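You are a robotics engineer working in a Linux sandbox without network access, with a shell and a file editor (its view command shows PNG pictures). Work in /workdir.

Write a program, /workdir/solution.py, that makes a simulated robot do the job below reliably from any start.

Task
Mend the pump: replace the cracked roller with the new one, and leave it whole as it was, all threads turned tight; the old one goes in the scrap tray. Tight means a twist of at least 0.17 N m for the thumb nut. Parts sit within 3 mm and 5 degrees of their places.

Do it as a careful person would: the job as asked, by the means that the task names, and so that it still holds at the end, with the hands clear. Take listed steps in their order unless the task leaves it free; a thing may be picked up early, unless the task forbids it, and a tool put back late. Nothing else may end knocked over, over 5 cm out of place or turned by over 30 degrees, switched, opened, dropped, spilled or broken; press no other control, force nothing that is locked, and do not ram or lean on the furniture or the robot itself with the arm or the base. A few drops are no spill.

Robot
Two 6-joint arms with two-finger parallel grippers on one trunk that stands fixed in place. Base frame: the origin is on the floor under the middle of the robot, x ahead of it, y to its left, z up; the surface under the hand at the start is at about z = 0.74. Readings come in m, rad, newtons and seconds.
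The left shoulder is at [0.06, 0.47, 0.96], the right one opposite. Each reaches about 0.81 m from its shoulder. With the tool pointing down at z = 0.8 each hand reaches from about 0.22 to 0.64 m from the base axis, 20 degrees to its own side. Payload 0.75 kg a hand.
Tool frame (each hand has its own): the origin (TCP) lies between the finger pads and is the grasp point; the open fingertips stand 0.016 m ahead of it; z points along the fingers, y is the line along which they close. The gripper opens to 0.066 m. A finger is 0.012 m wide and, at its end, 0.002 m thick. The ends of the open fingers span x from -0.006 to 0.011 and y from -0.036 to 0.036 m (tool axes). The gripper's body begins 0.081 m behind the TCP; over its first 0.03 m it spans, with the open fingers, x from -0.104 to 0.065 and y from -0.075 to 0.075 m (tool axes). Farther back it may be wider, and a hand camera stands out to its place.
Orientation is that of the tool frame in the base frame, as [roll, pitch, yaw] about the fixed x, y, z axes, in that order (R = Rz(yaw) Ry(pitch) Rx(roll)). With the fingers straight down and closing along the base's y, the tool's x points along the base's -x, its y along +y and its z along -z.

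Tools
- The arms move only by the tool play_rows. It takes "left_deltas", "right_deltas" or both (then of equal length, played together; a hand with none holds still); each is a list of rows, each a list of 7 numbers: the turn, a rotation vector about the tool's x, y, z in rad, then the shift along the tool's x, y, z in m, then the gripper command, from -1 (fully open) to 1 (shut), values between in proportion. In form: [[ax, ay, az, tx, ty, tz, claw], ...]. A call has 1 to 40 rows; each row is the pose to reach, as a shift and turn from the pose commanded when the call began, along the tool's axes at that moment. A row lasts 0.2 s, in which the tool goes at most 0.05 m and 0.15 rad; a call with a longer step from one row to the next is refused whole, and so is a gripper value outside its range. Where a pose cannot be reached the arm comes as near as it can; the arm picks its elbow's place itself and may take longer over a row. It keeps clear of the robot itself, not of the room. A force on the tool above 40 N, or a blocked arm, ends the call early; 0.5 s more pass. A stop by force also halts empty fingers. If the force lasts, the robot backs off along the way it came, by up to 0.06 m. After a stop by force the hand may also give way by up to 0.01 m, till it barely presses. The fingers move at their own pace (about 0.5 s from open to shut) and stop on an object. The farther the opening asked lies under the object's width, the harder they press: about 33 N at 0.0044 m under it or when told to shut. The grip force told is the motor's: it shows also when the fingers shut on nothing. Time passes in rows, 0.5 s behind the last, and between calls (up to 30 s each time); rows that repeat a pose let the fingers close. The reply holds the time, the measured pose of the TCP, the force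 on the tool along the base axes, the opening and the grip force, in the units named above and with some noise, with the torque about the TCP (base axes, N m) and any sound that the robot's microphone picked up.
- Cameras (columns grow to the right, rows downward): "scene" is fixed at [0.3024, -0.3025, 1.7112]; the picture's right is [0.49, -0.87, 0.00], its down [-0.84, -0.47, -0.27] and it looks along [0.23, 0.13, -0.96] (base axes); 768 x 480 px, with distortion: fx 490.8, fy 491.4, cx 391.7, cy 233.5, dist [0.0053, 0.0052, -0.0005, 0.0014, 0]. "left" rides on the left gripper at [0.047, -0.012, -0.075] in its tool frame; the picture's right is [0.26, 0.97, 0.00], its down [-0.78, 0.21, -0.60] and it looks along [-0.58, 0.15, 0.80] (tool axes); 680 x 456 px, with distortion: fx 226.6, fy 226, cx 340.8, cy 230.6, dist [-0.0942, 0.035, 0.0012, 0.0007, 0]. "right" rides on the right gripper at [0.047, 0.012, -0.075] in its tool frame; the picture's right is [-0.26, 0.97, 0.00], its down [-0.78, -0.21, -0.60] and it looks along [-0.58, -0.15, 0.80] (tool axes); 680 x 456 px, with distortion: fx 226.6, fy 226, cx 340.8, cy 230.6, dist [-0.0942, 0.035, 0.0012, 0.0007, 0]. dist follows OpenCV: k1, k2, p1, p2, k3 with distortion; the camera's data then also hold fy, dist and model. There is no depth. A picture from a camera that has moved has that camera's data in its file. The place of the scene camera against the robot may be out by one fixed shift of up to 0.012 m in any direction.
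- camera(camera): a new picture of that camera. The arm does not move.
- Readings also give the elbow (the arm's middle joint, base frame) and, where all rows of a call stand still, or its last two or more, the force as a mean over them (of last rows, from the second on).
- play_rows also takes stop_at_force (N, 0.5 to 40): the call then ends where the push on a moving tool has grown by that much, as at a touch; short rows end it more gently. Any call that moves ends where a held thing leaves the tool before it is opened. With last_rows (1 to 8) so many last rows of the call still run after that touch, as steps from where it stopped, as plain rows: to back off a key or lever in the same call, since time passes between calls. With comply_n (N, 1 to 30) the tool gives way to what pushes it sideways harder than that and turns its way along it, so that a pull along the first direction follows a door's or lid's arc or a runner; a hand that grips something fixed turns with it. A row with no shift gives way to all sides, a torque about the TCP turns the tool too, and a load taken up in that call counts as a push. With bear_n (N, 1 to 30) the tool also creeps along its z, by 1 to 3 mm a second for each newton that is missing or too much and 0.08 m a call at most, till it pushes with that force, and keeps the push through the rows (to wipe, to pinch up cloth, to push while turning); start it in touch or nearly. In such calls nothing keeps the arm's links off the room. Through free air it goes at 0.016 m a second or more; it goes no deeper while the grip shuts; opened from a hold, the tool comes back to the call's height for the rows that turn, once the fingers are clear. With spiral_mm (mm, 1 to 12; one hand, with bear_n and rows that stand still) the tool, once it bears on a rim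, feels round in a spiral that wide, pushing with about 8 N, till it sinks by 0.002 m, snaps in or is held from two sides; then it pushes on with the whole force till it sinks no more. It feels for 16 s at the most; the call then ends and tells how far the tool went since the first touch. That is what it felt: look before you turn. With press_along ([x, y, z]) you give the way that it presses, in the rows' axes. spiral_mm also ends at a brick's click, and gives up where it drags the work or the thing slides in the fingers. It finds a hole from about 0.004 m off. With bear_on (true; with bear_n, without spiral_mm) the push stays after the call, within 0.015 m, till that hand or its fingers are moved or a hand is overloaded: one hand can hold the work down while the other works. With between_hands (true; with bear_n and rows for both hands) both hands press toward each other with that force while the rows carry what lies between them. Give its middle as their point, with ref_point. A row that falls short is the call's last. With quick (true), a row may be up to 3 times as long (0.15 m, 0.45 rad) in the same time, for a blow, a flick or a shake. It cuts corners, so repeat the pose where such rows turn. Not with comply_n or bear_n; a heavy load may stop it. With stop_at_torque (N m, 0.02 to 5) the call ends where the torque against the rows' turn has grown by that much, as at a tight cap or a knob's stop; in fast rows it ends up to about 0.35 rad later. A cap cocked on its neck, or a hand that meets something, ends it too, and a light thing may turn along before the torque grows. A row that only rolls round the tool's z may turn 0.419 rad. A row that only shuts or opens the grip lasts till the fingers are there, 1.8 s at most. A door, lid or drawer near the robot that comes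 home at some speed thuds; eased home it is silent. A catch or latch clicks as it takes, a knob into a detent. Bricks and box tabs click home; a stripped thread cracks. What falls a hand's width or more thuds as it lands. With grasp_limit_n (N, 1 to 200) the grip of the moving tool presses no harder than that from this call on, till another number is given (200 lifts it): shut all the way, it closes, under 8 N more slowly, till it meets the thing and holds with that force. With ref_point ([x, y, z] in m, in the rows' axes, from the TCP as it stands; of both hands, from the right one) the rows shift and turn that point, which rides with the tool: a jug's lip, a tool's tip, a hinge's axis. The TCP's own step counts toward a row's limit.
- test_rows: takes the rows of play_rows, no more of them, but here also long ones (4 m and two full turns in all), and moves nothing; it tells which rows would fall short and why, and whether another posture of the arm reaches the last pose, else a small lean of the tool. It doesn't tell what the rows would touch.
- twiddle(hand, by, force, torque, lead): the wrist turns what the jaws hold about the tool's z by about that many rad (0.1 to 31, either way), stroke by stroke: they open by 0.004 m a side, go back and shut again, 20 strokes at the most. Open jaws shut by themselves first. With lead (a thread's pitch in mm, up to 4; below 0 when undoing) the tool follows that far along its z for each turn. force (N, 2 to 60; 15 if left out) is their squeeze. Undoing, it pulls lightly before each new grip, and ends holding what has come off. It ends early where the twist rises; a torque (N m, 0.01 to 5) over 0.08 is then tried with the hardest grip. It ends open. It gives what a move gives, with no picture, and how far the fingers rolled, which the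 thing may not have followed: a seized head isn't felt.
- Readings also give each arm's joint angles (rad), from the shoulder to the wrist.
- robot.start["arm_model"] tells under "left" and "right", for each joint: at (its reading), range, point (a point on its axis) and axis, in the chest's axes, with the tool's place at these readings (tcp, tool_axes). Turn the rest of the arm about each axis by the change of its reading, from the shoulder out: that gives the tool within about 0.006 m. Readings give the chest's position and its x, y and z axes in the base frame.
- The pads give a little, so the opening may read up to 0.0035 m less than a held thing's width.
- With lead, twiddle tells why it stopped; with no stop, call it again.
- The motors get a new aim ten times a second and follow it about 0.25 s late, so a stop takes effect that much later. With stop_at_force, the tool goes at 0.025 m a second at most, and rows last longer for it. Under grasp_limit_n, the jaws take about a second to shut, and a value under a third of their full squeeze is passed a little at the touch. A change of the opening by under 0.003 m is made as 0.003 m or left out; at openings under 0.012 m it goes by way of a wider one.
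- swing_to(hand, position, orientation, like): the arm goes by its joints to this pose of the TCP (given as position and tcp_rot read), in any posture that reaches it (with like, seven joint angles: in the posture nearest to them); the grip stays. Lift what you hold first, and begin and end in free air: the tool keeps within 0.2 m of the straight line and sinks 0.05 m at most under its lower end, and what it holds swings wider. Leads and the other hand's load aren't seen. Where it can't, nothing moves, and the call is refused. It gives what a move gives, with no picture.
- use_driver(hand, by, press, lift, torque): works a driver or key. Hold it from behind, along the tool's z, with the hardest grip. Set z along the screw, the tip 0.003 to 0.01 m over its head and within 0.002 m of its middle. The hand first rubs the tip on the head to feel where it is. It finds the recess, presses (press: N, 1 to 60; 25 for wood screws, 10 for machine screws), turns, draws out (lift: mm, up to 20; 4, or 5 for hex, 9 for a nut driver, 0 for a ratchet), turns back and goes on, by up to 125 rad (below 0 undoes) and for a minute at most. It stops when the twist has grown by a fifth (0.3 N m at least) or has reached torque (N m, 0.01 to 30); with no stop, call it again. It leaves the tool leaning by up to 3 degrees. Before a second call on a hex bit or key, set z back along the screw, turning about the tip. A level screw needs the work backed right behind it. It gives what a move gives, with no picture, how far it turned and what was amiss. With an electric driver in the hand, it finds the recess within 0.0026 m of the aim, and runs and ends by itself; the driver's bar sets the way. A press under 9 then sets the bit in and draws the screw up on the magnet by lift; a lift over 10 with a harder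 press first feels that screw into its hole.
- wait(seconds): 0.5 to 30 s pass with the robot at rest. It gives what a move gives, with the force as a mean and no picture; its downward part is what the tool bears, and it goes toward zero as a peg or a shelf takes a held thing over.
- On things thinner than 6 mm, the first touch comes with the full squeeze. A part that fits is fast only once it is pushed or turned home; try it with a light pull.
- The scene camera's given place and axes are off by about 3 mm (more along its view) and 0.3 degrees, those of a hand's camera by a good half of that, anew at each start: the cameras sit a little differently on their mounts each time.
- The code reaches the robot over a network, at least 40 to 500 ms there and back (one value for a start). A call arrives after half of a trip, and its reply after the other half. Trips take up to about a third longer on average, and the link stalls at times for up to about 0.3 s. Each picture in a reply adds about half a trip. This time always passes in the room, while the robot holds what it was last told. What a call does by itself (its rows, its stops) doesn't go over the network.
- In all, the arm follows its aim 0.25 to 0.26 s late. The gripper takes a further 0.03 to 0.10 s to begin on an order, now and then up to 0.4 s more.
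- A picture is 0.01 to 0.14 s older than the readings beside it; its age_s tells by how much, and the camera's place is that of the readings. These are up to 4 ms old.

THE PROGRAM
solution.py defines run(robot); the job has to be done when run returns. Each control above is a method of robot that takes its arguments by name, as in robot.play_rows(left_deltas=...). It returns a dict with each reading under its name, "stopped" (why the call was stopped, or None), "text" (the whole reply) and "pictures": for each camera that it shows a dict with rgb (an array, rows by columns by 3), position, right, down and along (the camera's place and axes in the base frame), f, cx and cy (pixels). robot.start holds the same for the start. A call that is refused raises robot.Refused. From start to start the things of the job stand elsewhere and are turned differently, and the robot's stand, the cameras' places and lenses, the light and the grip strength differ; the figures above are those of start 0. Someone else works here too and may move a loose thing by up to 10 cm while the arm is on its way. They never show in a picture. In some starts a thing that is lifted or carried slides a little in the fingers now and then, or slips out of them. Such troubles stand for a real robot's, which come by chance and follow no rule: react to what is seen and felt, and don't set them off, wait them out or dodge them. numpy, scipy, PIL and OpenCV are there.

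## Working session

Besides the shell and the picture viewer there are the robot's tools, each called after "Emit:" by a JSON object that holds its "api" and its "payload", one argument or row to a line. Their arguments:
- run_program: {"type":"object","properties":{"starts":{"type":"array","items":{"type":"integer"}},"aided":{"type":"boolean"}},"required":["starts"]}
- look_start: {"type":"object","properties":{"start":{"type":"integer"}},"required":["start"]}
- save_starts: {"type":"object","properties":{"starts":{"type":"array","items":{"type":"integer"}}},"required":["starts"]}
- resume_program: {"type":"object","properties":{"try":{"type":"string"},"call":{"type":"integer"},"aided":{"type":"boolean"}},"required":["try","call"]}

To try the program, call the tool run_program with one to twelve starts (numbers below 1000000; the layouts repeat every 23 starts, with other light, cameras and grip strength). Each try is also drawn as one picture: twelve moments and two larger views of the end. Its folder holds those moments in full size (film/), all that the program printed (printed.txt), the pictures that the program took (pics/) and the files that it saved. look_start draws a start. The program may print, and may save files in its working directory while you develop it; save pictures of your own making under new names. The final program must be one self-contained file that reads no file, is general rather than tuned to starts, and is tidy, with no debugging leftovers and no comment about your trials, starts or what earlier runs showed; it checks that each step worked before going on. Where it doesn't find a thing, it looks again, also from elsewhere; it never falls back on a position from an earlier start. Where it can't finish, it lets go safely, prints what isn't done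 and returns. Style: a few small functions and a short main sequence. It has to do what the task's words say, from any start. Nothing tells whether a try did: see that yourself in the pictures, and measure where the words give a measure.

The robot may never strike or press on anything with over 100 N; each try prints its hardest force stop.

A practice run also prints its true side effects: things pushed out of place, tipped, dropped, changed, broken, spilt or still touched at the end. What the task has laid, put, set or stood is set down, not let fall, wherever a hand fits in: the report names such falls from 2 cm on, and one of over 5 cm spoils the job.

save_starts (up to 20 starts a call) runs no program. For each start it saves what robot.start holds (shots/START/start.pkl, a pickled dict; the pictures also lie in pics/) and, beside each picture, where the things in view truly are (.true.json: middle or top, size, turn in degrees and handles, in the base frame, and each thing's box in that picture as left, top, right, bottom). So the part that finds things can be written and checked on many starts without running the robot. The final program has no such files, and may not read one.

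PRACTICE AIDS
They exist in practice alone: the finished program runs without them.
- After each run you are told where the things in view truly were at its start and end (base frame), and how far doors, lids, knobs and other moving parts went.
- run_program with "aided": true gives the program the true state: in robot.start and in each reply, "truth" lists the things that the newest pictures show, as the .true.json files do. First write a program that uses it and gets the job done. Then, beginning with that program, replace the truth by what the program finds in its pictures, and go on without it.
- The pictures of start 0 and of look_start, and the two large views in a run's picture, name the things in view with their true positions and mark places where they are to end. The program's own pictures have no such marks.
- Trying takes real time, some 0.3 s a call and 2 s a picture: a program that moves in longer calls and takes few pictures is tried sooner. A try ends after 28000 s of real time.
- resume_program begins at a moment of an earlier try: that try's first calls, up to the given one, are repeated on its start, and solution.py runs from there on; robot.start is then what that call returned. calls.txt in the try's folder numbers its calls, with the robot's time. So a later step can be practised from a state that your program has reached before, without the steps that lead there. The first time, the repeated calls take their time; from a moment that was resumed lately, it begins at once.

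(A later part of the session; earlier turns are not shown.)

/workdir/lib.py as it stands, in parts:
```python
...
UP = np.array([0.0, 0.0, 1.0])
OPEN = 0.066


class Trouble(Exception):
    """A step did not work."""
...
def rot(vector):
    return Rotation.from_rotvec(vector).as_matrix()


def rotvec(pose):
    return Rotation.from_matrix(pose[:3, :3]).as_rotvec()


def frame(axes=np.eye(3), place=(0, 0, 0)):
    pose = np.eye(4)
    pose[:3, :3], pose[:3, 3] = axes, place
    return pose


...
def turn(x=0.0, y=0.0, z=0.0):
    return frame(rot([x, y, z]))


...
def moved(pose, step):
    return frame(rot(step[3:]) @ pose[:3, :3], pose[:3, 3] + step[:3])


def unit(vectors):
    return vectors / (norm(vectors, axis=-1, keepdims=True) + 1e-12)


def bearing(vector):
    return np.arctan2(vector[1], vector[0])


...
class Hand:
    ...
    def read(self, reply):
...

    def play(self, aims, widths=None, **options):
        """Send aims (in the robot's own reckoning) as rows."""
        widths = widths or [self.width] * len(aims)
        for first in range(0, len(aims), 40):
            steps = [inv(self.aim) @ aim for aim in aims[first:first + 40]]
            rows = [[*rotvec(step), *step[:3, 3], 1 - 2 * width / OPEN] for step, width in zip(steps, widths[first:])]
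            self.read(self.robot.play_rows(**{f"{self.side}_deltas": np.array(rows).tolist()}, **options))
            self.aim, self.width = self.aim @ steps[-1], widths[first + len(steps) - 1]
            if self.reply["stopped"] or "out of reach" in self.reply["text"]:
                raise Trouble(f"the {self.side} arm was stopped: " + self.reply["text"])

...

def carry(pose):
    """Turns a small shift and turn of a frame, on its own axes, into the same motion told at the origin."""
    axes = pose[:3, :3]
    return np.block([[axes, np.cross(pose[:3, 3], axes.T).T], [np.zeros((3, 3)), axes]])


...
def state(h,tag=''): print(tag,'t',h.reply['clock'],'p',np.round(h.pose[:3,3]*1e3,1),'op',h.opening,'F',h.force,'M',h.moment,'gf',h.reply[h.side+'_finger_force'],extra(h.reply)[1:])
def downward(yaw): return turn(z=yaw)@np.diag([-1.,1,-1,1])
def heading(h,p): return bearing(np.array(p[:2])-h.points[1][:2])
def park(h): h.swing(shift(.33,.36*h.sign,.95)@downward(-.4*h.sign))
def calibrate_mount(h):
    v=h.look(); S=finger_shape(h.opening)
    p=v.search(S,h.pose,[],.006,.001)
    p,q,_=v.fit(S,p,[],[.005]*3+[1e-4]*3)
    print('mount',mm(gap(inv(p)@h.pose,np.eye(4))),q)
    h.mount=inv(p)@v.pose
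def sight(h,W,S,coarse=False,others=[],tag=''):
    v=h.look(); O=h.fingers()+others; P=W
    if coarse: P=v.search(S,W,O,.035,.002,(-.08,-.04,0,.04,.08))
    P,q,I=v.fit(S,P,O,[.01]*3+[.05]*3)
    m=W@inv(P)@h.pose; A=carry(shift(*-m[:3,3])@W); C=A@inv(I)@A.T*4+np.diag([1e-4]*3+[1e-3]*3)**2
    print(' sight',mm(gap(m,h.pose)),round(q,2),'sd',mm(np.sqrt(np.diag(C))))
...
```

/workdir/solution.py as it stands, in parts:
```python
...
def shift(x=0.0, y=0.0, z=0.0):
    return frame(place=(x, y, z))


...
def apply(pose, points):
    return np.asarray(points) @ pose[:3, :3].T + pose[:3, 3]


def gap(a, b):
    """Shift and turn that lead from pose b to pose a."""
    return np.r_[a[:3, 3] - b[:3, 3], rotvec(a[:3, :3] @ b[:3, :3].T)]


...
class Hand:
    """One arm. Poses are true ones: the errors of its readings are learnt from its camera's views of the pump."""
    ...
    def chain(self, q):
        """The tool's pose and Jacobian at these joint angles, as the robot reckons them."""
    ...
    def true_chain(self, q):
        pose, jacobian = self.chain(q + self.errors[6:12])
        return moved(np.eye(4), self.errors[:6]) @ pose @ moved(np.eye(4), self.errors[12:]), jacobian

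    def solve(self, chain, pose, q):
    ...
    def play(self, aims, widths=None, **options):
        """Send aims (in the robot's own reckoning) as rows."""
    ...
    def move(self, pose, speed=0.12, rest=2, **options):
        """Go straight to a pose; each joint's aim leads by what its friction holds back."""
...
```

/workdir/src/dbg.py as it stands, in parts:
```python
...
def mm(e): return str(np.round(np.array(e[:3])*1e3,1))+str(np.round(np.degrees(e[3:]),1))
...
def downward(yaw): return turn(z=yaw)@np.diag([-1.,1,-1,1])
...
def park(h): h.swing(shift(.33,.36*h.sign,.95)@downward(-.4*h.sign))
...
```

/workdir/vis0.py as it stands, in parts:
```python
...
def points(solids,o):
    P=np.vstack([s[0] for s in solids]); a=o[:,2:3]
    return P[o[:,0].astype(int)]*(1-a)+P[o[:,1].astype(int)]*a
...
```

View /workdir/v/m.png

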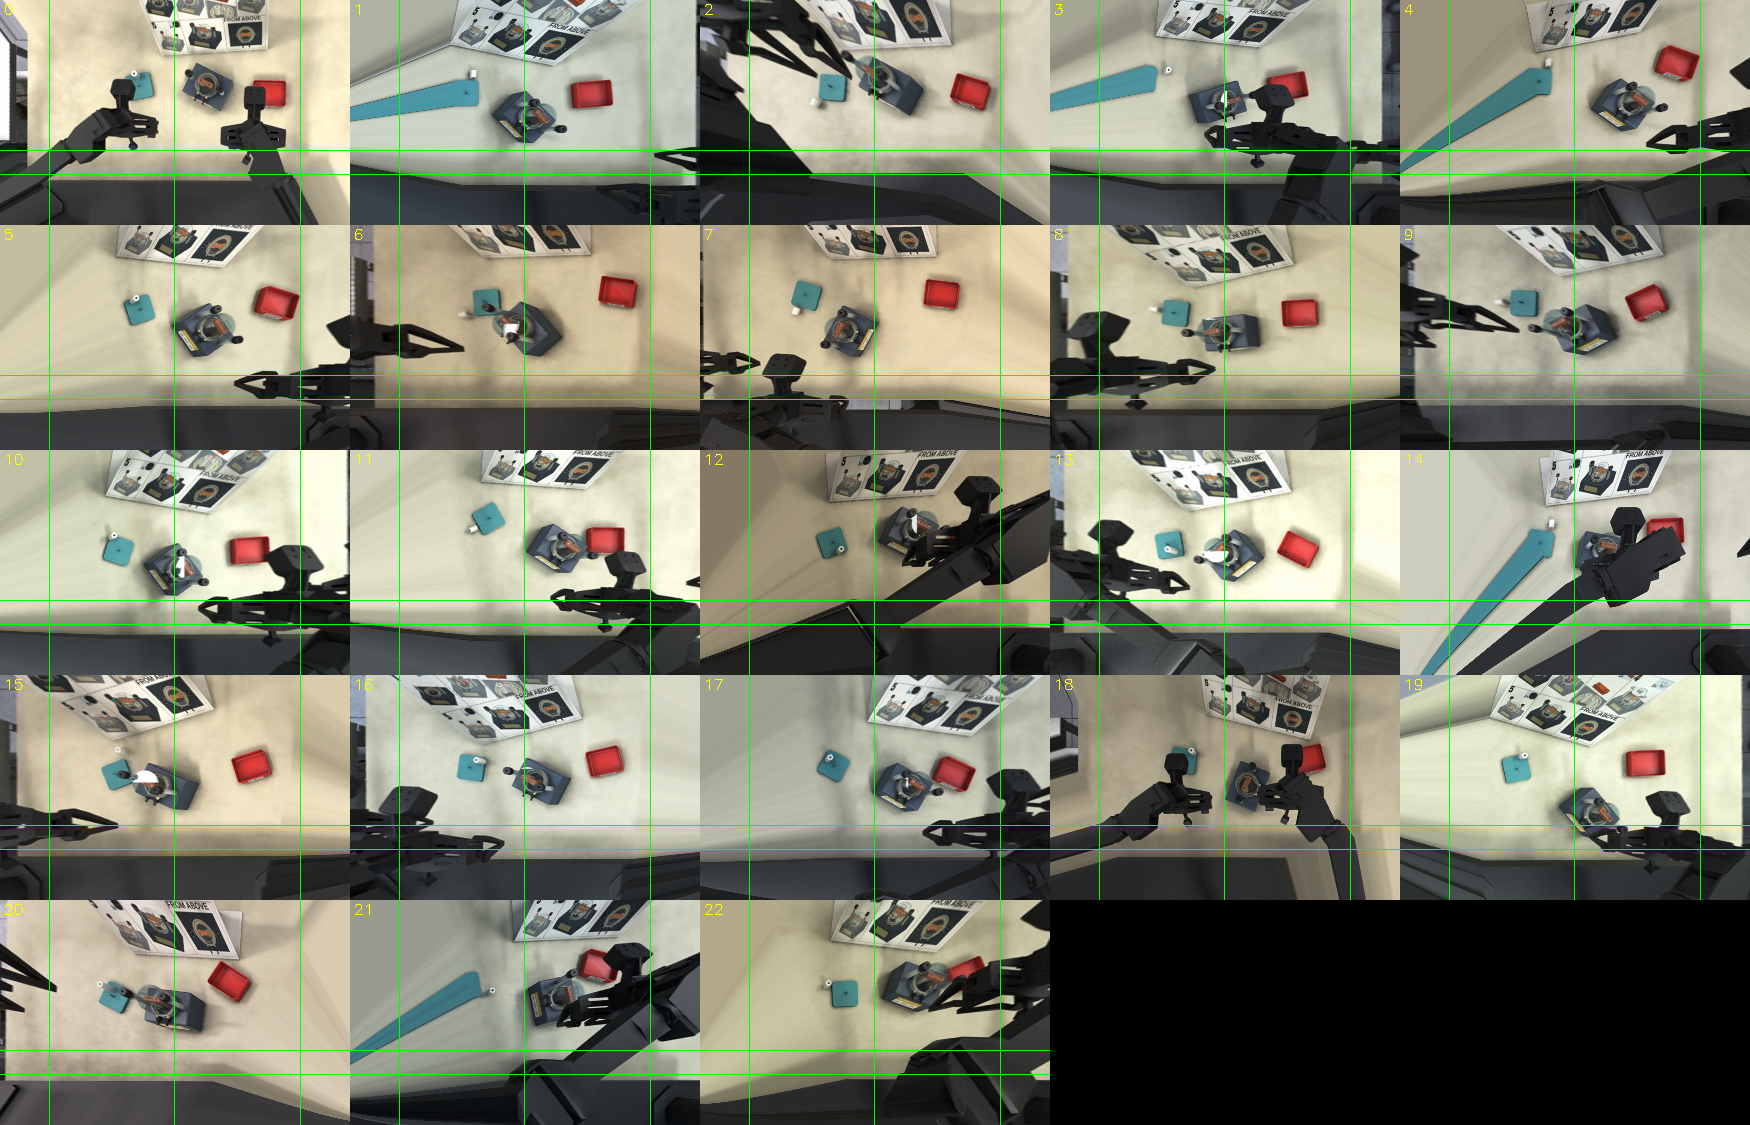

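```bash
cd /workdir && cat > e8.py <<'E'
def run(robot):
    L,h=Hand(robot,'left'),Hand(robot,'right')
    park(L);park(h)
    rng=np.random.default_rng(0)
    for d in (0.57,):
      T=shift(.06+d*np.cos(1.1),-.47+d*np.sin(1.1),.88)@downward(1.1)
      for trial in range(7):
        h.move(shift(*rng.normal(0,.003,2),.02)@T); h.move(T,.05); out=[mm(gap(h.pose,T)[:3])[:-2],str(h.force)]
        for k in range(4):
            e=gap(T,h.pose); J=h.true_chain(h.q)[1]
            dq=np.zeros(6); dq[3:5]=np.linalg.solve(J[:2,3:5],e[:2])
            lead=h.lag.mean(0)+np.sign(dq)*(h.lag[1]-h.lag[0])/2
            q0=h.q.copy()
            h.play([h.chain(h.q+dq+lead)[0]]*2)
            out+=[mm(gap(h.pose,T)[:3])[:-2]]
            print('      dq',np.round(dq[3:5]*1e3,1),'got',np.round((h.q-q0)*1e3,1),'lag',np.round((q0+dq+lead-h.q)[3:5]*1e3,1))
        print(*out,h.force)
    for d in (.56,.575,.585,.595,.60,.605,.595,.58,.56):
        try:
            T=shift(.06+d*np.cos(1.1),-.47+d*np.sin(1.1),.86)@downward(1.1)
            h.move(T,.05); print(d,round(norm(apply(h.pose,[0,0,-.2])-h.points[1]),4),h.q[2],mm(gap(h.pose,T)),h.force)
            h.move(shift(z=.015)@T,.05); print('   up',mm(gap(h.pose,T)),h.force)
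        except Trouble as e: print(str(e)[:200]); break
E
cat src/[a-d]_*.py src/dbg.py e8.py > solution.py
```

```text
(no output)
```

Emit:
{"api": "run_program", "payload": {
  "starts": [0],
  "aided": true
}}

```text
start 0: the program ran to its end; ended at 109 s after 62 calls; force stops 0; side effects: none; picture: runs/011_start0/film.png
truly, at the start (base frame, m): dosing pump housing middle [0.529, -0.137, 0.801], turned -117.0 degrees; pump roller middle [0.542, -0.125, 0.82], turned -117.0 degrees; new roller middle [0.587, 0.146, 0.762], turned 110.0 degrees; roller bridge middle [0.534, -0.14, 0.84], turned -117.0 degrees; pump cover middle [0.534, -0.14, 0.841], turned -117.0 degrees; thumb nut middle [0.562, -0.086, 0.86], turned -117.0 degrees; thumb nut middle [0.506, -0.195, 0.86], turned -117.0 degrees; cracked roller middle [0.526, -0.156, 0.82], turned -117.0 degrees; scrap tray top [0.516, -0.374, 0.744], turned -91.0 degrees; doser spares board middle [0.546, 0.141, 0.75], turned -78.0 degrees; scrap tray middle [0.516, -0.374, 0.752], turned -91.0 degrees
truly, at the end (base frame, m): dosing pump housing middle [0.529, -0.137, 0.801], turned -117.0 degrees; pump roller middle [0.542, -0.125, 0.82], turned -117.0 degrees; new roller middle [0.587, 0.146, 0.762], turned 110.0 degrees; roller bridge middle [0.534, -0.14, 0.84], turned -117.0 degrees; pump cover middle [0.534, -0.14, 0.841], turned -117.0 degrees; thumb nut middle [0.562, -0.086, 0.86], turned -117.0 degrees; thumb nut middle [0.506, -0.195, 0.86], turned -117.0 degrees; cracked roller middle [0.526, -0.156, 0.82], turned -117.0 degrees; scrap tray top [0.516, -0.374, 0.744], turned -91.0 degrees; doser spares board middle [0.546, 0.141, 0.75], turned -78.0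 degrees
7   0.4 -17. ] [ 6.3 13.7  2.5]
      dq [-14.2  -2.5] got [  0.3   0.2   9.4 -13.8 -11.    0.8] lag [-3.4  4.5]
      dq [-1.3 -2.1] got [ 1.  -0.1  0.  -1.8 -4.3  1.6] lag [-2.5 -1.9]
      dq [-2.5  2.2] got [ 0.7 -0.6  1.3 -7.  -2.5 -0.3] lag [1.5 9.7]
      dq [2.5 3.5] got [-0.6  0.3 -0.1  3.3  5.  -0.5] lag [2.2 3.4]
[-2.7  0.8  0.1] [2.7 3.7 5.4] [-0.4 -0.3 -2.8] [-0.3  0.6 -2.7] [ 0.7  0.4 -2.7] [ 0.  -0.4 -2.9] [-3.3 -6.4 -3.1]
      dq [-5.6 16. ] got [-0.3 -0.5  0.6 -7.4 14.6 -1.4] lag [-1.2  6.4]
      dq [2.6 1. ] got [  0.2  -0.1 -11.5   2.2  14.3   1. ] lag [ 3.4 -8.3]
      dq [-0.2 -0.8] got [-0.4  0.7 -1.  -1.7 -4.  -0.6] lag [-1.5 -0.8]
      dq [2.6 4. ] got [ 0.1 -0.3 -0.1  1.6  5.2  0.5] lag [4.  3.8]
[0.5 3.4 5.4] [-0.2 -2.1  2.1] [ 0.6 -0.1  5.5] [-0.1 -0.1  9. ] [0.8 0.5 8.9] [ 0.  -0.2  9.1] [-0.5 -3.2 -2.3]
      dq [-2.6  3. ] got [-0.1 -0.8 -0.1 -5.1  8.2  0.1] lag [-0.5 -0.2]
      dq [ 2.7 -4.8] got [ 0.1  0.9 -6.8  3.6 -0.5 -0.1] lag [ 2.1 -8.3]
      dq [-1.2  2.8] got [ 0.1 -0.1 -0.7 -5.   3.8  0.2] lag [0.8 4. ]
      dq [ 3.6 -0.2] got [ 0.1 -0.   0.3  5.1 -0.1 -0.1] lag [ 1.5 -4.1]
[-0.2  0.8  1.4] [1.4 4.9 5.1] [ 0.  -1.1  1.9] [0.  0.6 3.4] [ 0.6 -0.4  3.7] [-0.4  0.1  3.6] [-0.6 -2.  -1.4]
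0.56 0.5685 0.9015913432359993 [-0.3 -0.4 -1.8][-0.1  0.   0.1] [11.8 25.   0. ]
   up [-0.8 -1.5 11.4][-0.3  0.1  0.1] [ 0.7  2.1 -6.5]
0.575 0.5832 0.7448568720525526 [-0.2 -2.  -2.9][-0.5  0.2 -0.2] [-11.6 -22.   -0.9]
   up [-0.7 -0.2 11.2][-0.4  0.3  0.1] [ 8.2 15.2 -3.7]
0.585 0.5925 0.6160002692583199 [-1.8 -1.6 -2.6][-0.4  0.3  0.1] [-12.4 -24.8  -1.8]
   up [-2.3 -2.4  6.4][-0.7  0.5  0.1] [-10.5 -20.2  -4. ]
0.595 0.6039 0.355822383524567 [-1.2 -1.  -1.8][-0.6  0.3 -0.1] [-10.5 -18.3   0. ]
   up [-0.  -1.6 12.6][-0.4  0.1 -0.1] [-4.8 -7.1  2.1]
0.6 0.6028 0.39768626302344867 [-3.2 -8.4 21.2][ 0.1 -0.1 -0.1] [11.  22.3 -0.3]
   up [-1.1 -4.  25.1][ 1.1 -0.6  0.2] [ -6.1 -11.7  -2.7]
0.605 0.6056 0.25122425573209417 [-4.6 -5.1  8.2][ 0.7 -0.3  0.1] [ 1.   0.4 -1.7]
   up [-4.6 -8.9 20. ][ 0.8 -0.4 -0.1] [ 1.3  3.  -5.6]
0.595 0.6049 0.3088104372868083 [ 0.7  1.1 -3.8][-0.2  0.1 -0.2] [1.9 3.5 2.7]
   up [-1.  -2.1  2. ][-1.   0.5  0.3] [-3.8 -5.1 -1.5]
0.58 0.5895 0.6619396013668888 [ 0.2  0.3 -4.4][-0.3  0.1 -0.2] [15.7 27.4 -0.8]
   up [-0.3 -1.  11.1][-0.4  0.2  0.1] [-1.6 -0.6 -6.5]
0.56 0.5706 0.8815859802771039 [ 0.2  1.1 -1.2][-0.2  0.2 -0. ] [11.9 24.8 -1. ]
   up [ 0.2  0.  13.7][-0.5  0.3 -0.1] [ 1.9  4.1 -6.6]
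```

```bash
cd /workdir && head -24 runs/011_start0/printed.txt; sed -n 1,12p runs/011_start0/calls.txt | cut -c1-200; cat e2.py | head -40
```

```text
      dq [-6.9  1.9] got [-0.1  1.2 -1.4 -5.2  6.5 -0.4] lag [-4.7  0.4]
      dq [-1.3 -3.5] got [  0.4   0.  -13.4  -3.9   4.5   0.3] lag [ -0.4 -12. ]
      dq [1.4 6.8] got [-0.6 -0.2  0.   3.8  4.8 -0.4] lag [0.6 6.9]
      dq [-0.7  2. ] got [0. 0. 0. 0. 0. 0.] lag [-3.7  7. ]
[-1.1  1.   0.3] [2.5 3.6 4.9] [-0.5 -0.5  0.1] [0.9 1.1 4.1] [0.1 0.4 4.2] [0.1 0.4 4.2] [-1.9 -4.3 -1.9]
      dq [5.2 3.6] got [ 0.3  0.  -0.4  1.7  4.5  0.1] lag [6.4 4.1]
      dq [ 2.6 -0.5] got [ 0.1 -0.3  1.9  5.  -3.  -0.1] lag [ 0.6 -1.4]
      dq [-2.8  0.5] got [-0.5  0.2 -0.4 -5.1  1.7 -0.1] lag [-0.7  3.8]
      dq [ 3.9 -0.8] got [ 0.3  0.1  0.2  3.6 -0.3  0. ] lag [ 3.3 -4.5]
[ 1.2  0.2 -1.5] [1.4 5.  5. ] [ 0.4 -0.3 -1.4] [-0.4  0.3 -1.8] [ 0.6 -0.5 -1.8] [-0.2 -0.1 -1.9] [-0.8 -1.   0.3]
      dq [ 1.3 13.6] got [ -0.2   0.  -14.4   3.5  27.8  -0.2] lag [ 0.7 -9.2]
      dq [-1.6  1.2] got [ 0.  -0.2  0.4 -5.1  3.7  0.1] lag [0.5 2.5]
      dq [ 3.4 -2.9] got [-0.2  0.2 -3.5  5.   0.1 -0.2] lag [ 1.3 -6.9]
      dq [-1.2  0.7] got [-0.   0.4  0.3 -5.1  1.9  0.1] lag [0.9 3.8]
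[1.4 2.3 5.1] [11.  21.5  1.2] [-0.2  0.4  9.4] [ 0.3 -0.8  9.4] [-0.1  0.2 10.3] [ 0.6 -0.7 10. ] [-1.  -3.2 -2.1]
      dq [ 4.5 -6.2] got [ -0.4  -0.5  28.9   7.1 -28.    0.4] lag [ 0.4 17.8]
      dq [ -1.5 -10.8] got [ -0.   -0.4  17.9  -1.5 -25.5  -0. ] lag [-3.  10.6]
      dq [ 0.  -6.2] got [ 0.4 -0.2  4.8 -0.4 -9.2  0.2] lag [ 3.4 -1. ]
      dq [-0.7 -2.6] got [ 0.2  0.2  0.4 -3.6 -6.7 -0.7] lag [-0.  0.]
[ 0.2 -1.5 -2.1] [13.  27.   0.6] [ -1.3  -1.8 -10.4] [ -0.6  -1.1 -15.5] [ -0.4  -0.4 -16.8] [  0.7   0.4 -17. ] [ 6.3 13.7  2.5]
      dq [-14.2  -2.5] got [  0.3   0.2   9.4 -13.8 -11.    0.8] lag [-3.4  4.5]
      dq [-1.3 -2.1] got [ 1.  -0.1  0.  -1.8 -4.3  1.6] lag [-2.5 -1.9]
      dq [-2.5  2.2] got [ 0.7 -0.6  1.3 -7.  -2.5 -0.3] lag [1.5 9.7]
      dq [2.5 3.5] got [-0.6  0.3 -0.1  3.3  5.  -0.5] lag [2.2 3.4]
1 2.7 s swing_to
2 4.4 s swing_to
3 9.3 s play_rows
4 11.1 s play_rows
5 12.6 s play_rows
6 14.2 s play_rows
7 15.6 s play_rows
8 17.2 s play_rows
9 18.9 s play_rows
10 20.8 s play_rows
11 22.4 s play_rows
12 23.8 s play_rows
LOG=[]
def run(robot):
    h='right'
    K=Kin(robot.start,h)
    T=frame(down(0),[0.45,-0.15,0.93])
    r=robot.swing_to(hand=h,position=list(T[:3,3]),orientation=list(Rot.from_matrix(T[:3,:3]).as_euler('xyz')))
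    print(r['text'])
    st={'T':T,'q':K.ik(T,rq(r,h))}
    def go(qs,tag):
        rows=[]
        for q in qs:
            D=inv(st['T'])@K.fk(q); rows.append([*rv(D),*D[:3,3],-1])
        r=robot.play_rows(**{h+'_deltas':rows})
        st['T']=K.fk(qs[-1]); st['q']=qs[-1]
        LOG.append((tag,qs[-1],{k:v for k,v in r.items() if k!='pictures'}))
        return r
    q0=st['q'].copy()
    go([q0]*3,'0')
    for k in list(range(1,21)):
        go([q0+0.001*k]*4,'fine')
    for k in list(range(1,13)):
        go([q0+0.02+0.004*k]*4,'mid')
    q1=st['q'].copy()
    for k in list(range(1,13)):
        go([q1+0.003*k*np.eye(6)[0]]*4,'waist')
    q1=st['q'].copy()
    for k in list(range(1,7)):
        go([q1+0.1*k*np.eye(6)[5]]*4,'roll')
    for k in range(8):
        q1=st['q'].copy()
        go([q1+0.001*i for i in range(1,16)]+[q1+0.015]*3,'slow')
    pickle.dump((robot.start,LOG),open('log.pkl','wb'))
```

```bash
cd /workdir && ls runs/00[345]*/log.pkl; cat > t4.py <<'E'
from lib import *
class R: pass
for f in ['runs/004_start0/log.pkl']:
    r=R(); r.start,LOG=pickle.load(open(f,'rb'))
    h=Hand(r,'right')
    for tag,qc,rep in LOG[::2]:
        h.read(rep); J=h.chain(h.q)[1]; tau=J.T@np.r_[h.force,h.moment]
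        print(tag,np.round((qc-LOG[0][1])[1]*1e3),np.round((qc-h.q)*1e3,1),np.round(tau,2))
E
python t4.py
```

```text
runs/003_start0/log.pkl
runs/004_start0/log.pkl
runs/004_start1/log.pkl
runs/005_start1/log.pkl
0 0.0 [  1.4  -4.5 -14.7   0.8  -1.9  -0. ] [ 0.03  1.34  4.67  0.08  3.47 -0.01]
ramp 8.0 [-1.5 -8.3 -4.7  3.7 -2.7 -1.8] [-0.11  1.35  5.02 -0.04  3.32  0.01]
ramp 16.0 [ 1.5 -8.8 -0.7  0.4  0.3  2.9] [-0.35  0.61  3.   -0.12  2.   -0.01]
ramp 24.0 [ 1.5 -3.3 -7.2 -0.7  6.2  5.6] [-0.07 -0.83  0.63 -0.14  0.7  -0.03]
ramp 32.0 [ 2.  -4.1 -5.1  4.2  4.2 -2.8] [ 0.02 -0.9   0.49 -0.09  0.59 -0.02]
ramp 40.0 [ 2.4 -2.4 -5.4  3.8  8.7  0.2] [-0.14 -1.59 -1.27 -0.17 -0.53 -0.05]
ramp 48.0 [ 1.5 -6.9 -4.1  4.2  4.8  1.6] [-0.85  0.33  2.49 -0.48  1.63 -0.07]
ramp 56.0 [ 3.3 -3.5 -3.1  2.5  6.4  3.7] [-0.42 -2.03 -1.72 -0.17 -0.45 -0.02]
ramp 56.0 [ 0.6 -9.7 -8.6 -1.7  0.7  3.6] [0.2  0.28 2.08 0.05 1.6  0.03]
ramp 48.0 [ -1.7 -17.8 -12.   -2.7  -1.7   0.7] [0.25 0.9  1.93 0.12 1.33 0.06]
ramp 40.0 [ -1.  -25.4 -16.1   0.7   3.5  -0.6] [ 0.21  0.8  -0.96  0.18 -0.94  0.02]
ramp 32.0 [ -0.2 -34.  -13.7  -4.2  -3.2  -1. ] [0.13 2.23 2.38 0.13 1.02 0.07]
ramp 24.0 [ -0.5 -41.4  -9.4  -5.5  -4.4   4.4] [0.57 2.65 1.82 0.33 0.34 0.04]
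ramp 16.0 [  0.9 -46.5 -15.   -6.6  -0.7   3.5] [-0.07  2.87  1.43  0.12  0.03  0.08]
ramp 8.0 [ -2.4 -49.  -11.8  -2.2  -2.3  -1.4] [ 0.47  2.92  1.46  0.31 -0.08  0.05]
ramp 0.0 [ -1.7 -51.9  -7.1  -3.1  -6.3  -2.7] [ 0.48  3.51  1.83  0.28 -0.06  0.03]
ramp -8.0 [ -3.1 -49.   -6.6   0.9  -1.8  -0.9] [ 0.16  3.26  1.64  0.18 -0.39  0.04]
ramp -16.0 [ -0.1 -45.5 -11.   -6.3  -1.5  -0.1] [ 0.47  1.65 -0.79  0.29 -1.25  0.05]
ramp -24.0 [ -2.5 -50.3  -5.1  -4.6  -6.1  -3.7] [ 0.28  3.56  1.93  0.21 -0.17  0.03]
ramp -32.0 [ -1.8 -45.9  -7.2  -4.3  -5.8  -4.5] [-0.13  1.79 -0.56  0.03 -1.13  0.01]
ramp -40.0 [  0.1 -50.6  -5.5  -4.4 -11.6   4.3] [-0.17  3.2   1.54  0.02 -0.02  0.04]
ramp -48.0 [ -2.8 -45.5 -12.5  -4.2  -5.5   0.9] [ 0.49  2.56  0.87  0.2  -0.29  0.  ]
ramp -56.0 [ -3.5 -49.1  -9.2   0.3  -7.   -1.9] [ 0.6   4.03  1.86  0.39 -0.11  0.02]
ramp -56.0 [  1.2 -41.8  -8.1  -1.2   3.7   2.1] [ 0.16  1.21 -1.31 -0.07 -1.94 -0.05]
ramp -48.0 [  2.6 -34.1  -6.    2.6   6.5   5. ] [-0.67 -0.11 -2.11 -0.46 -1.95 -0.09]
ramp -40.0 [  5.  -25.9  -9.1   2.4   9.4   9.1] [-0.68 -1.3  -3.87 -0.4  -2.78 -0.02]
ramp -32.0 [  4.9 -17.6  -6.5  -2.1   7.    2.7] [-0.17 -0.43 -0.32 -0.03 -0.31  0.  ]
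ramp -24.0 [ 4.  -9.5 -3.2  0.9  1.7  4. ] [ 0.35  0.98  3.59  0.05  2.36 -0.09]
ramp -16.0 [ 2.2 -9.8  3.4  1.9  3.4  3.1] [-0.33 -2.23 -1.81 -0.22 -0.67 -0.05]
ramp -8.0 [ 3.4 -9.2 -1.   2.   0.8  6.7] [-0.17  0.54  2.5  -0.11  1.6  -0.01]
ramp 0.0 [ 3.3 -8.5  2.1  3.3  4.5  7.2] [ 0.09 -2.12 -1.34 -0.05 -0.24 -0.02]
hold 40.0 [ 1.1 -7.5 -2.2  0.7 -2.5  2.2] [-0.4   0.15  3.   -0.26  2.16 -0.05]
hold 40.0 [ 1.1 -7.5 -2.2  0.7 -2.5  2.2] [-0.5   0.74  3.3  -0.32  2.12 -0.05]
step -40.0 [  3.5 -39.8 -23.   -2.4   0.1   1.7] [ 0.48  1.81 -1.16  0.27 -1.61  0.05]
hold -40.0 [  4.  -34.5 -23.5  -2.8  10.5   3.6] [ 0.31 -0.62 -4.91  0.09 -3.65  0.03]
back 0.0 [ 5.4 -8.2 -0.5  3.6  8.6  3.7] [-0.18 -0.88  0.67 -0.17  0.76 -0.05]
```

```bash
cd /workdir && python - <<'E'
s=open('src/d_hand.py').read()
i=s.index('    def play(self'); j=s.index('def carry')
s=s[:i]+'''    def heading(self, pose):
        return bearing(pose[:3, 3] - self.points[1])

    def leaned(self, pose, headroom=0.0):
        """The pose, leaned about the fingertips as far as the arm needs to reach it and a place above it."""
        shoulder = apply(moved(np.eye(4), self.errors[:6]), self.points[1]) - UP * headroom
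        for _ in range(100):
            back = shoulder - apply(pose, [0, 0, -WRIST])
            if norm(back) < REACH:
                break
            pose = moved(pose @ TIPS, np.r_[0, 0, 0, 0.01 * unit(np.cross(back, pose[:3, 2]))]) @ inv(TIPS)
        return pose

    def play(self, rows, **options):
        """Play rows of turn, shift and opening; tells whether they ran to their end."""
        rows = np.array(rows, float)
        self.aim, self.width = self.aim @ frame(rot(rows[-1, :3]), rows[-1, 3:6]), rows[-1, 6]
        rows[:, 6] = 1 - 2 * rows[:, 6] / OPEN
        self.read(self.robot.play_rows(**{f"{self.side}_deltas": rows.tolist()}, **options))
        ended = not self.reply["stopped"] and "out of reach" not in self.reply["text"]
        if not ended:
            self.aim = self.chain(self.q)[0]
        return ended

    def drive(self, path, **options):
        """Aim the joints at these angles, row by row."""
        for first in range(0, len(path), 40):
            steps = [inv(self.aim) @ self.chain(q)[0] for q in path[first:first + 40]]
            if not self.play([[*rotvec(step), *step[:3, 3], self.width] for step in steps], **options):
                raise Trouble(f"the {self.side} arm was stopped: {self.reply['stopped'] or 'out of reach'}")

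    def move(self, *poses, speed=0.12):
        """Go through poses; each joint's aim leads by what its friction holds back."""
        q, path = self.q, []
        lead = self.solve(self.chain, self.aim, q) - q
        for pose in poses:
            way = self.solve(self.true_chain, pose, q) - q
            pace = np.array([self.chain(q + share * way)[1] @ way for share in (0, 0.5, 1)])
            count = int(max(norm(pace[:, :3], axis=1).max() / (0.2 * speed), norm(pace[:, 3:], axis=1).max() / 0.09)) + 1
            for _ in range(count):
                q = q + way / count
                lead = lead + (np.where(way > 0, self.lag[1], self.lag[0]) - lead) * np.minimum(abs(way) / count / 0.004, 1)
                path.append(q + lead)
        self.drive(path + path[-1:])

    def nudge(self, miss):
        """Make up for a small sideways miss with the wrist alone."""
        way = np.linalg.solve(self.true_chain(self.q)[1][:2, 3:5], miss[:2])
        aim = self.solve(self.chain, self.aim, self.q)
        aim[3:5] = self.q[3:5] + way + 0.0006 + np.clip(way, -0.002, 0.002) * [0.8, 1.4]
        self.drive([aim])

    def grip(self, width, force=200):
        self.play([[0] * 6 + [width]] * 2, grasp_limit_n=force)

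    def roll(self, first, last, width, **options):
        """Roll the wrist to one angle, set the fingers and roll on to another."""
        now = self.solve(self.chain, self.aim, self.q)[5]
        legs = [np.linspace(a, b, int(abs(b - a) / 0.41) + 2) - now for a, b in ((now, first), (first, last))]
        rows = [[0, 0, angle, 0, 0, 0, opening] for leg, opening in zip(legs, (self.width, width)) for angle in leg]
        return self.play(rows + rows[-1:] * 2, **options)


'''+s[j:]
open('src/d_hand.py','w').write(s)
s=open('src/a_geom.py').read()
s=s.replace('OPEN = 0.066\n','OPEN = 0.066\nWRIST, REACH = 0.2, 0.588  # the wrist\'s distance from the TCP, and at most from the shoulder\n')
s=s.rstrip()+'\n\n\ndef downward(yaw):\n    return turn(z=yaw) @ turn(y=np.pi)\n\n\nTIPS = shift(z=0.013)\n\n\n'
open('src/a_geom.py','w').write(s)
s=open('src/dbg.py').read()
s=s[:s.index('def downward')]+'''def heading(h,p): return bearing(np.array(p[:2])-h.points[1][:2])
def pump_truth(t):
    T={o['name']:o for o in t}; c=T['pump cover']['centre']
    return shift(c[0],c[1],0.74)@turn(z=np.radians(T['pump cover']['yaw']))
class Counting:
    def __init__(s,robot,n=0): s._r,s.n,s.start,s.Refused=robot,n,robot.start,robot.Refused
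    def __getattr__(s,name):
        f=getattr(s._r,name)
        def call(**kw):
            r=f(**kw); s.n+=1; s.last=r
            return r
        return call
'''
open('src/dbg.py','w').write(s)
E
cat src/[a-d]_*.py src/dbg.py > lib.py; python - <<'E'
import sys; sys.path.insert(0,'/workdir')
from lib import *
class R: pass
r=R(); r.start=pickle.load(open('/workdir/shots/4/start.pkl','rb'))
for side in ('left','right'):
    h=Hand(r,side); print(h.q, apply(inv(h.tool),h.points[4]), h.tool[:3,:3].T@h.axes[5])
import numpy as np
P=[]
for s in range(23):
    st=pickle.load(open(f'/workdir/shots/{s}/start.pkl','rb')); P.append(st['left_position']+st['right_position'])
print(np.min(P,0),np.max(P,0))
E
sed -n 1,200p runs/010_start12/printed.txt | cut -c1-170 | head -30
```

```text
[ 1.0988  0.6121  0.6681 -0.0001  1.8754  1.0971] [-0.0001 -0.     -0.1997] [-0.0008  0.     -1.    ]
[ 0.6733 -0.0123  1.5017  0.0002  1.6649  0.672 ] [-0.      0.     -0.1997] [0.0008 0.     1.    ]
[ 0.2629  0.0197  0.9941  0.2763 -0.3525  0.9959] [ 0.3867  0.2321  1.0773  0.4341 -0.0872  1.1054]
mount [ 1.1 -0.2  1.4][-0.  0.  0.] 0.9836065573770492
 sight [-1.6  2.4  1.4][ 2.6  0.5 -0.4] 0.95 sd [0.5 0.5 0.4][0.2 0.2 0.2]
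  settle [-0.4 -0.7 -2.5][-0.2 -0.1  0.2]
 sight [ 1.1 -0.8 -0.4][-0.1 -0.1  0. ] 0.96 sd [0.3 0.2 0.2][0.2 0.2 0.2]
  settle [-2.4 -1.1 -3.8][-0.3  0.4  0.1]
  settle [-2.  -0.7 -3.8][-0.3  0.6 -0.2]
 sight [-0.1  0.  -0.2][ 0.1 -0.1  0. ] 0.93 sd [0.2 0.2 0.2][0.2 0.2 0.2]
  settle [-0.9  0.4 -0.4][ 0.   0.3 -0.2]
  settle [ 0.2  0.3 -2.1][-0.1 -0.2  0.1]
  settle [-0.2  0.7 -2.2][ 0.1 -0.   0. ]
  settle [-0.3 -0.8 -2.5][-0.1  0.3 -0. ]
 t 23.7 p [555.2 -54.1 868.8] op 0.04 F [-2.5 -1.6 -3.2] M [ 0.19 -0.24 -0.01] gf 0.0 ["right joints allow a turn about the tool's z of: [2.967, -2.967]"]
[ 0.7076  1.0205  0.5795 -0.0372  1.2381  0.0005]
gripped t 28.2 p [555.6 -54.4 871. ] op 0.0249 F [-4.3 -2.4  0.2] M [0.03 0.27 0.03] gf 18.7 ["right joints allow a turn about the tool's z of: [0.175, -5.76]"]
turned t 30.0 p [558.1 -54.2 872.2] op 0.0264 F [6.2 3.5 0.2] M [-0.12  0.28 -0.11] gf 20.0 ["right joints allow a turn about the tool's z of: [1.571, -4.363]"]
turned t 32.3 p [556.4 -51.8 874.3] op 0.0238 F [14.8 13.8 -0.1] M [ 0.07  0.2  -0.07] gf 18.1 ["right joints allow a turn about the tool's z of: [2.967, -2.967]"]
turned t 34.2 p [556.  -52.6 873.1] op 0.0261 F [ 1.   0.7 -2.4] M [-0.08  0.19 -0.07] gf 21.5 ["right joints allow a turn about the tool's z of: [4.363, -1.571]"]
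turned t 36.5 p [556.1 -52.3 875.1] op 0.0244 F [9.9 8.9 1.4] M [-0.27  0.23 -0.05] gf 19.3 ["right joints allow a turn about the tool's z of: [5.76, -0.175]"]
   T dosing pump housing [0.526, -0.102, 0.801] -117.0 0;   T thumb nut [0.558, -0.05, 0.861] -141.0 0;   T thumb nut [0.504, -0.159, 0.86] -117.0 0;
gripped t 44.6 p [555.6 -53.2 872.9] op 0.0249 F [12.5 11.7  0.7] M [-0.06  0.12 -0.04] gf 8.2 ["right joints allow a turn about the tool's z of: [0.175, -5.76]"]
turned t 46.5 p [557.6 -53.3 873.3] op 0.0264 F [19.  16.5  0.5] M [-0.26  0.24 -0.09] gf 11.1 ["right joints allow a turn about the tool's z of: [1.571, -4.363]"]
turned t 48.8 p [555.6 -52.5 873.8] op 0.0241 F [17.  17.1  3. ] M [-0.19  0.23 -0.05] gf 7.3 ["right joints allow a turn about the tool's z of: [2.967, -2.967]"]
turned t 50.6 p [556.9 -53.5 873.5] op 0.0264 F [-16.2 -13.   -1.5] M [ 0.31 -0.13 -0.07] gf 10.4 ["right joints allow a turn about the tool's z of: [4.363, -1.571]"]
turned t 52.4 p [555.9 -52.2 874.9] op 0.0252 F [-21.  -16.1  -1.4] M [ 0.17 -0.29  0.01] gf 6.3 ["right joints allow a turn about the tool's z of: [5.76, -0.175]"]
   T dosing pump housing [0.526, -0.102, 0.801] -117.0 0;   T thumb nut [0.558, -0.05, 0.862] -171.0 0;   T thumb nut [0.504, -0.159, 0.86] -117.0 0;
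gripped t 60.6 p [555.6 -53.1 874.6] op 0.0249 F [-17.9 -14.5   0.9] M [ 0.24 -0.18 -0.01] gf 8.0 ["right joints allow a turn about the tool's z of: [0.175, -5.76]"]
turned t 62.4 p [556.4 -53.1 876.1] op 0.0267 F [-15.3 -12.5   1.3] M [ 0.03 -0.07 -0.06] gf 9.6 ["right joints allow a turn about the tool's z of: [1.571, -4.363]"]
turned t 64.8 p [555.7 -52.7 876.6] op 0.0241 F [-23.2 -19.3  -7.8] M [ 0.26 -0.27 -0.02] gf 8.0 ["right joints allow a turn about the tool's z of: [2.967, -2.967]"]
turned t 66.6 p [555.9 -53.  876.9] op 0.0264 F [10.4 10.4  3.3] M [-0.11  0.21 -0.06] gf 11.0 ["right joints allow a turn about the tool's z of: [4.363, -1.571]"]
turned t 68.5 p [556.2 -52.4 877.5] op 0.0249 F [13.1 11.6  3.2] M [-0.14  0.32 -0.08] gf 5.9 ["right joints allow a turn about the tool's z of: [5.76, -0.175]"]
```

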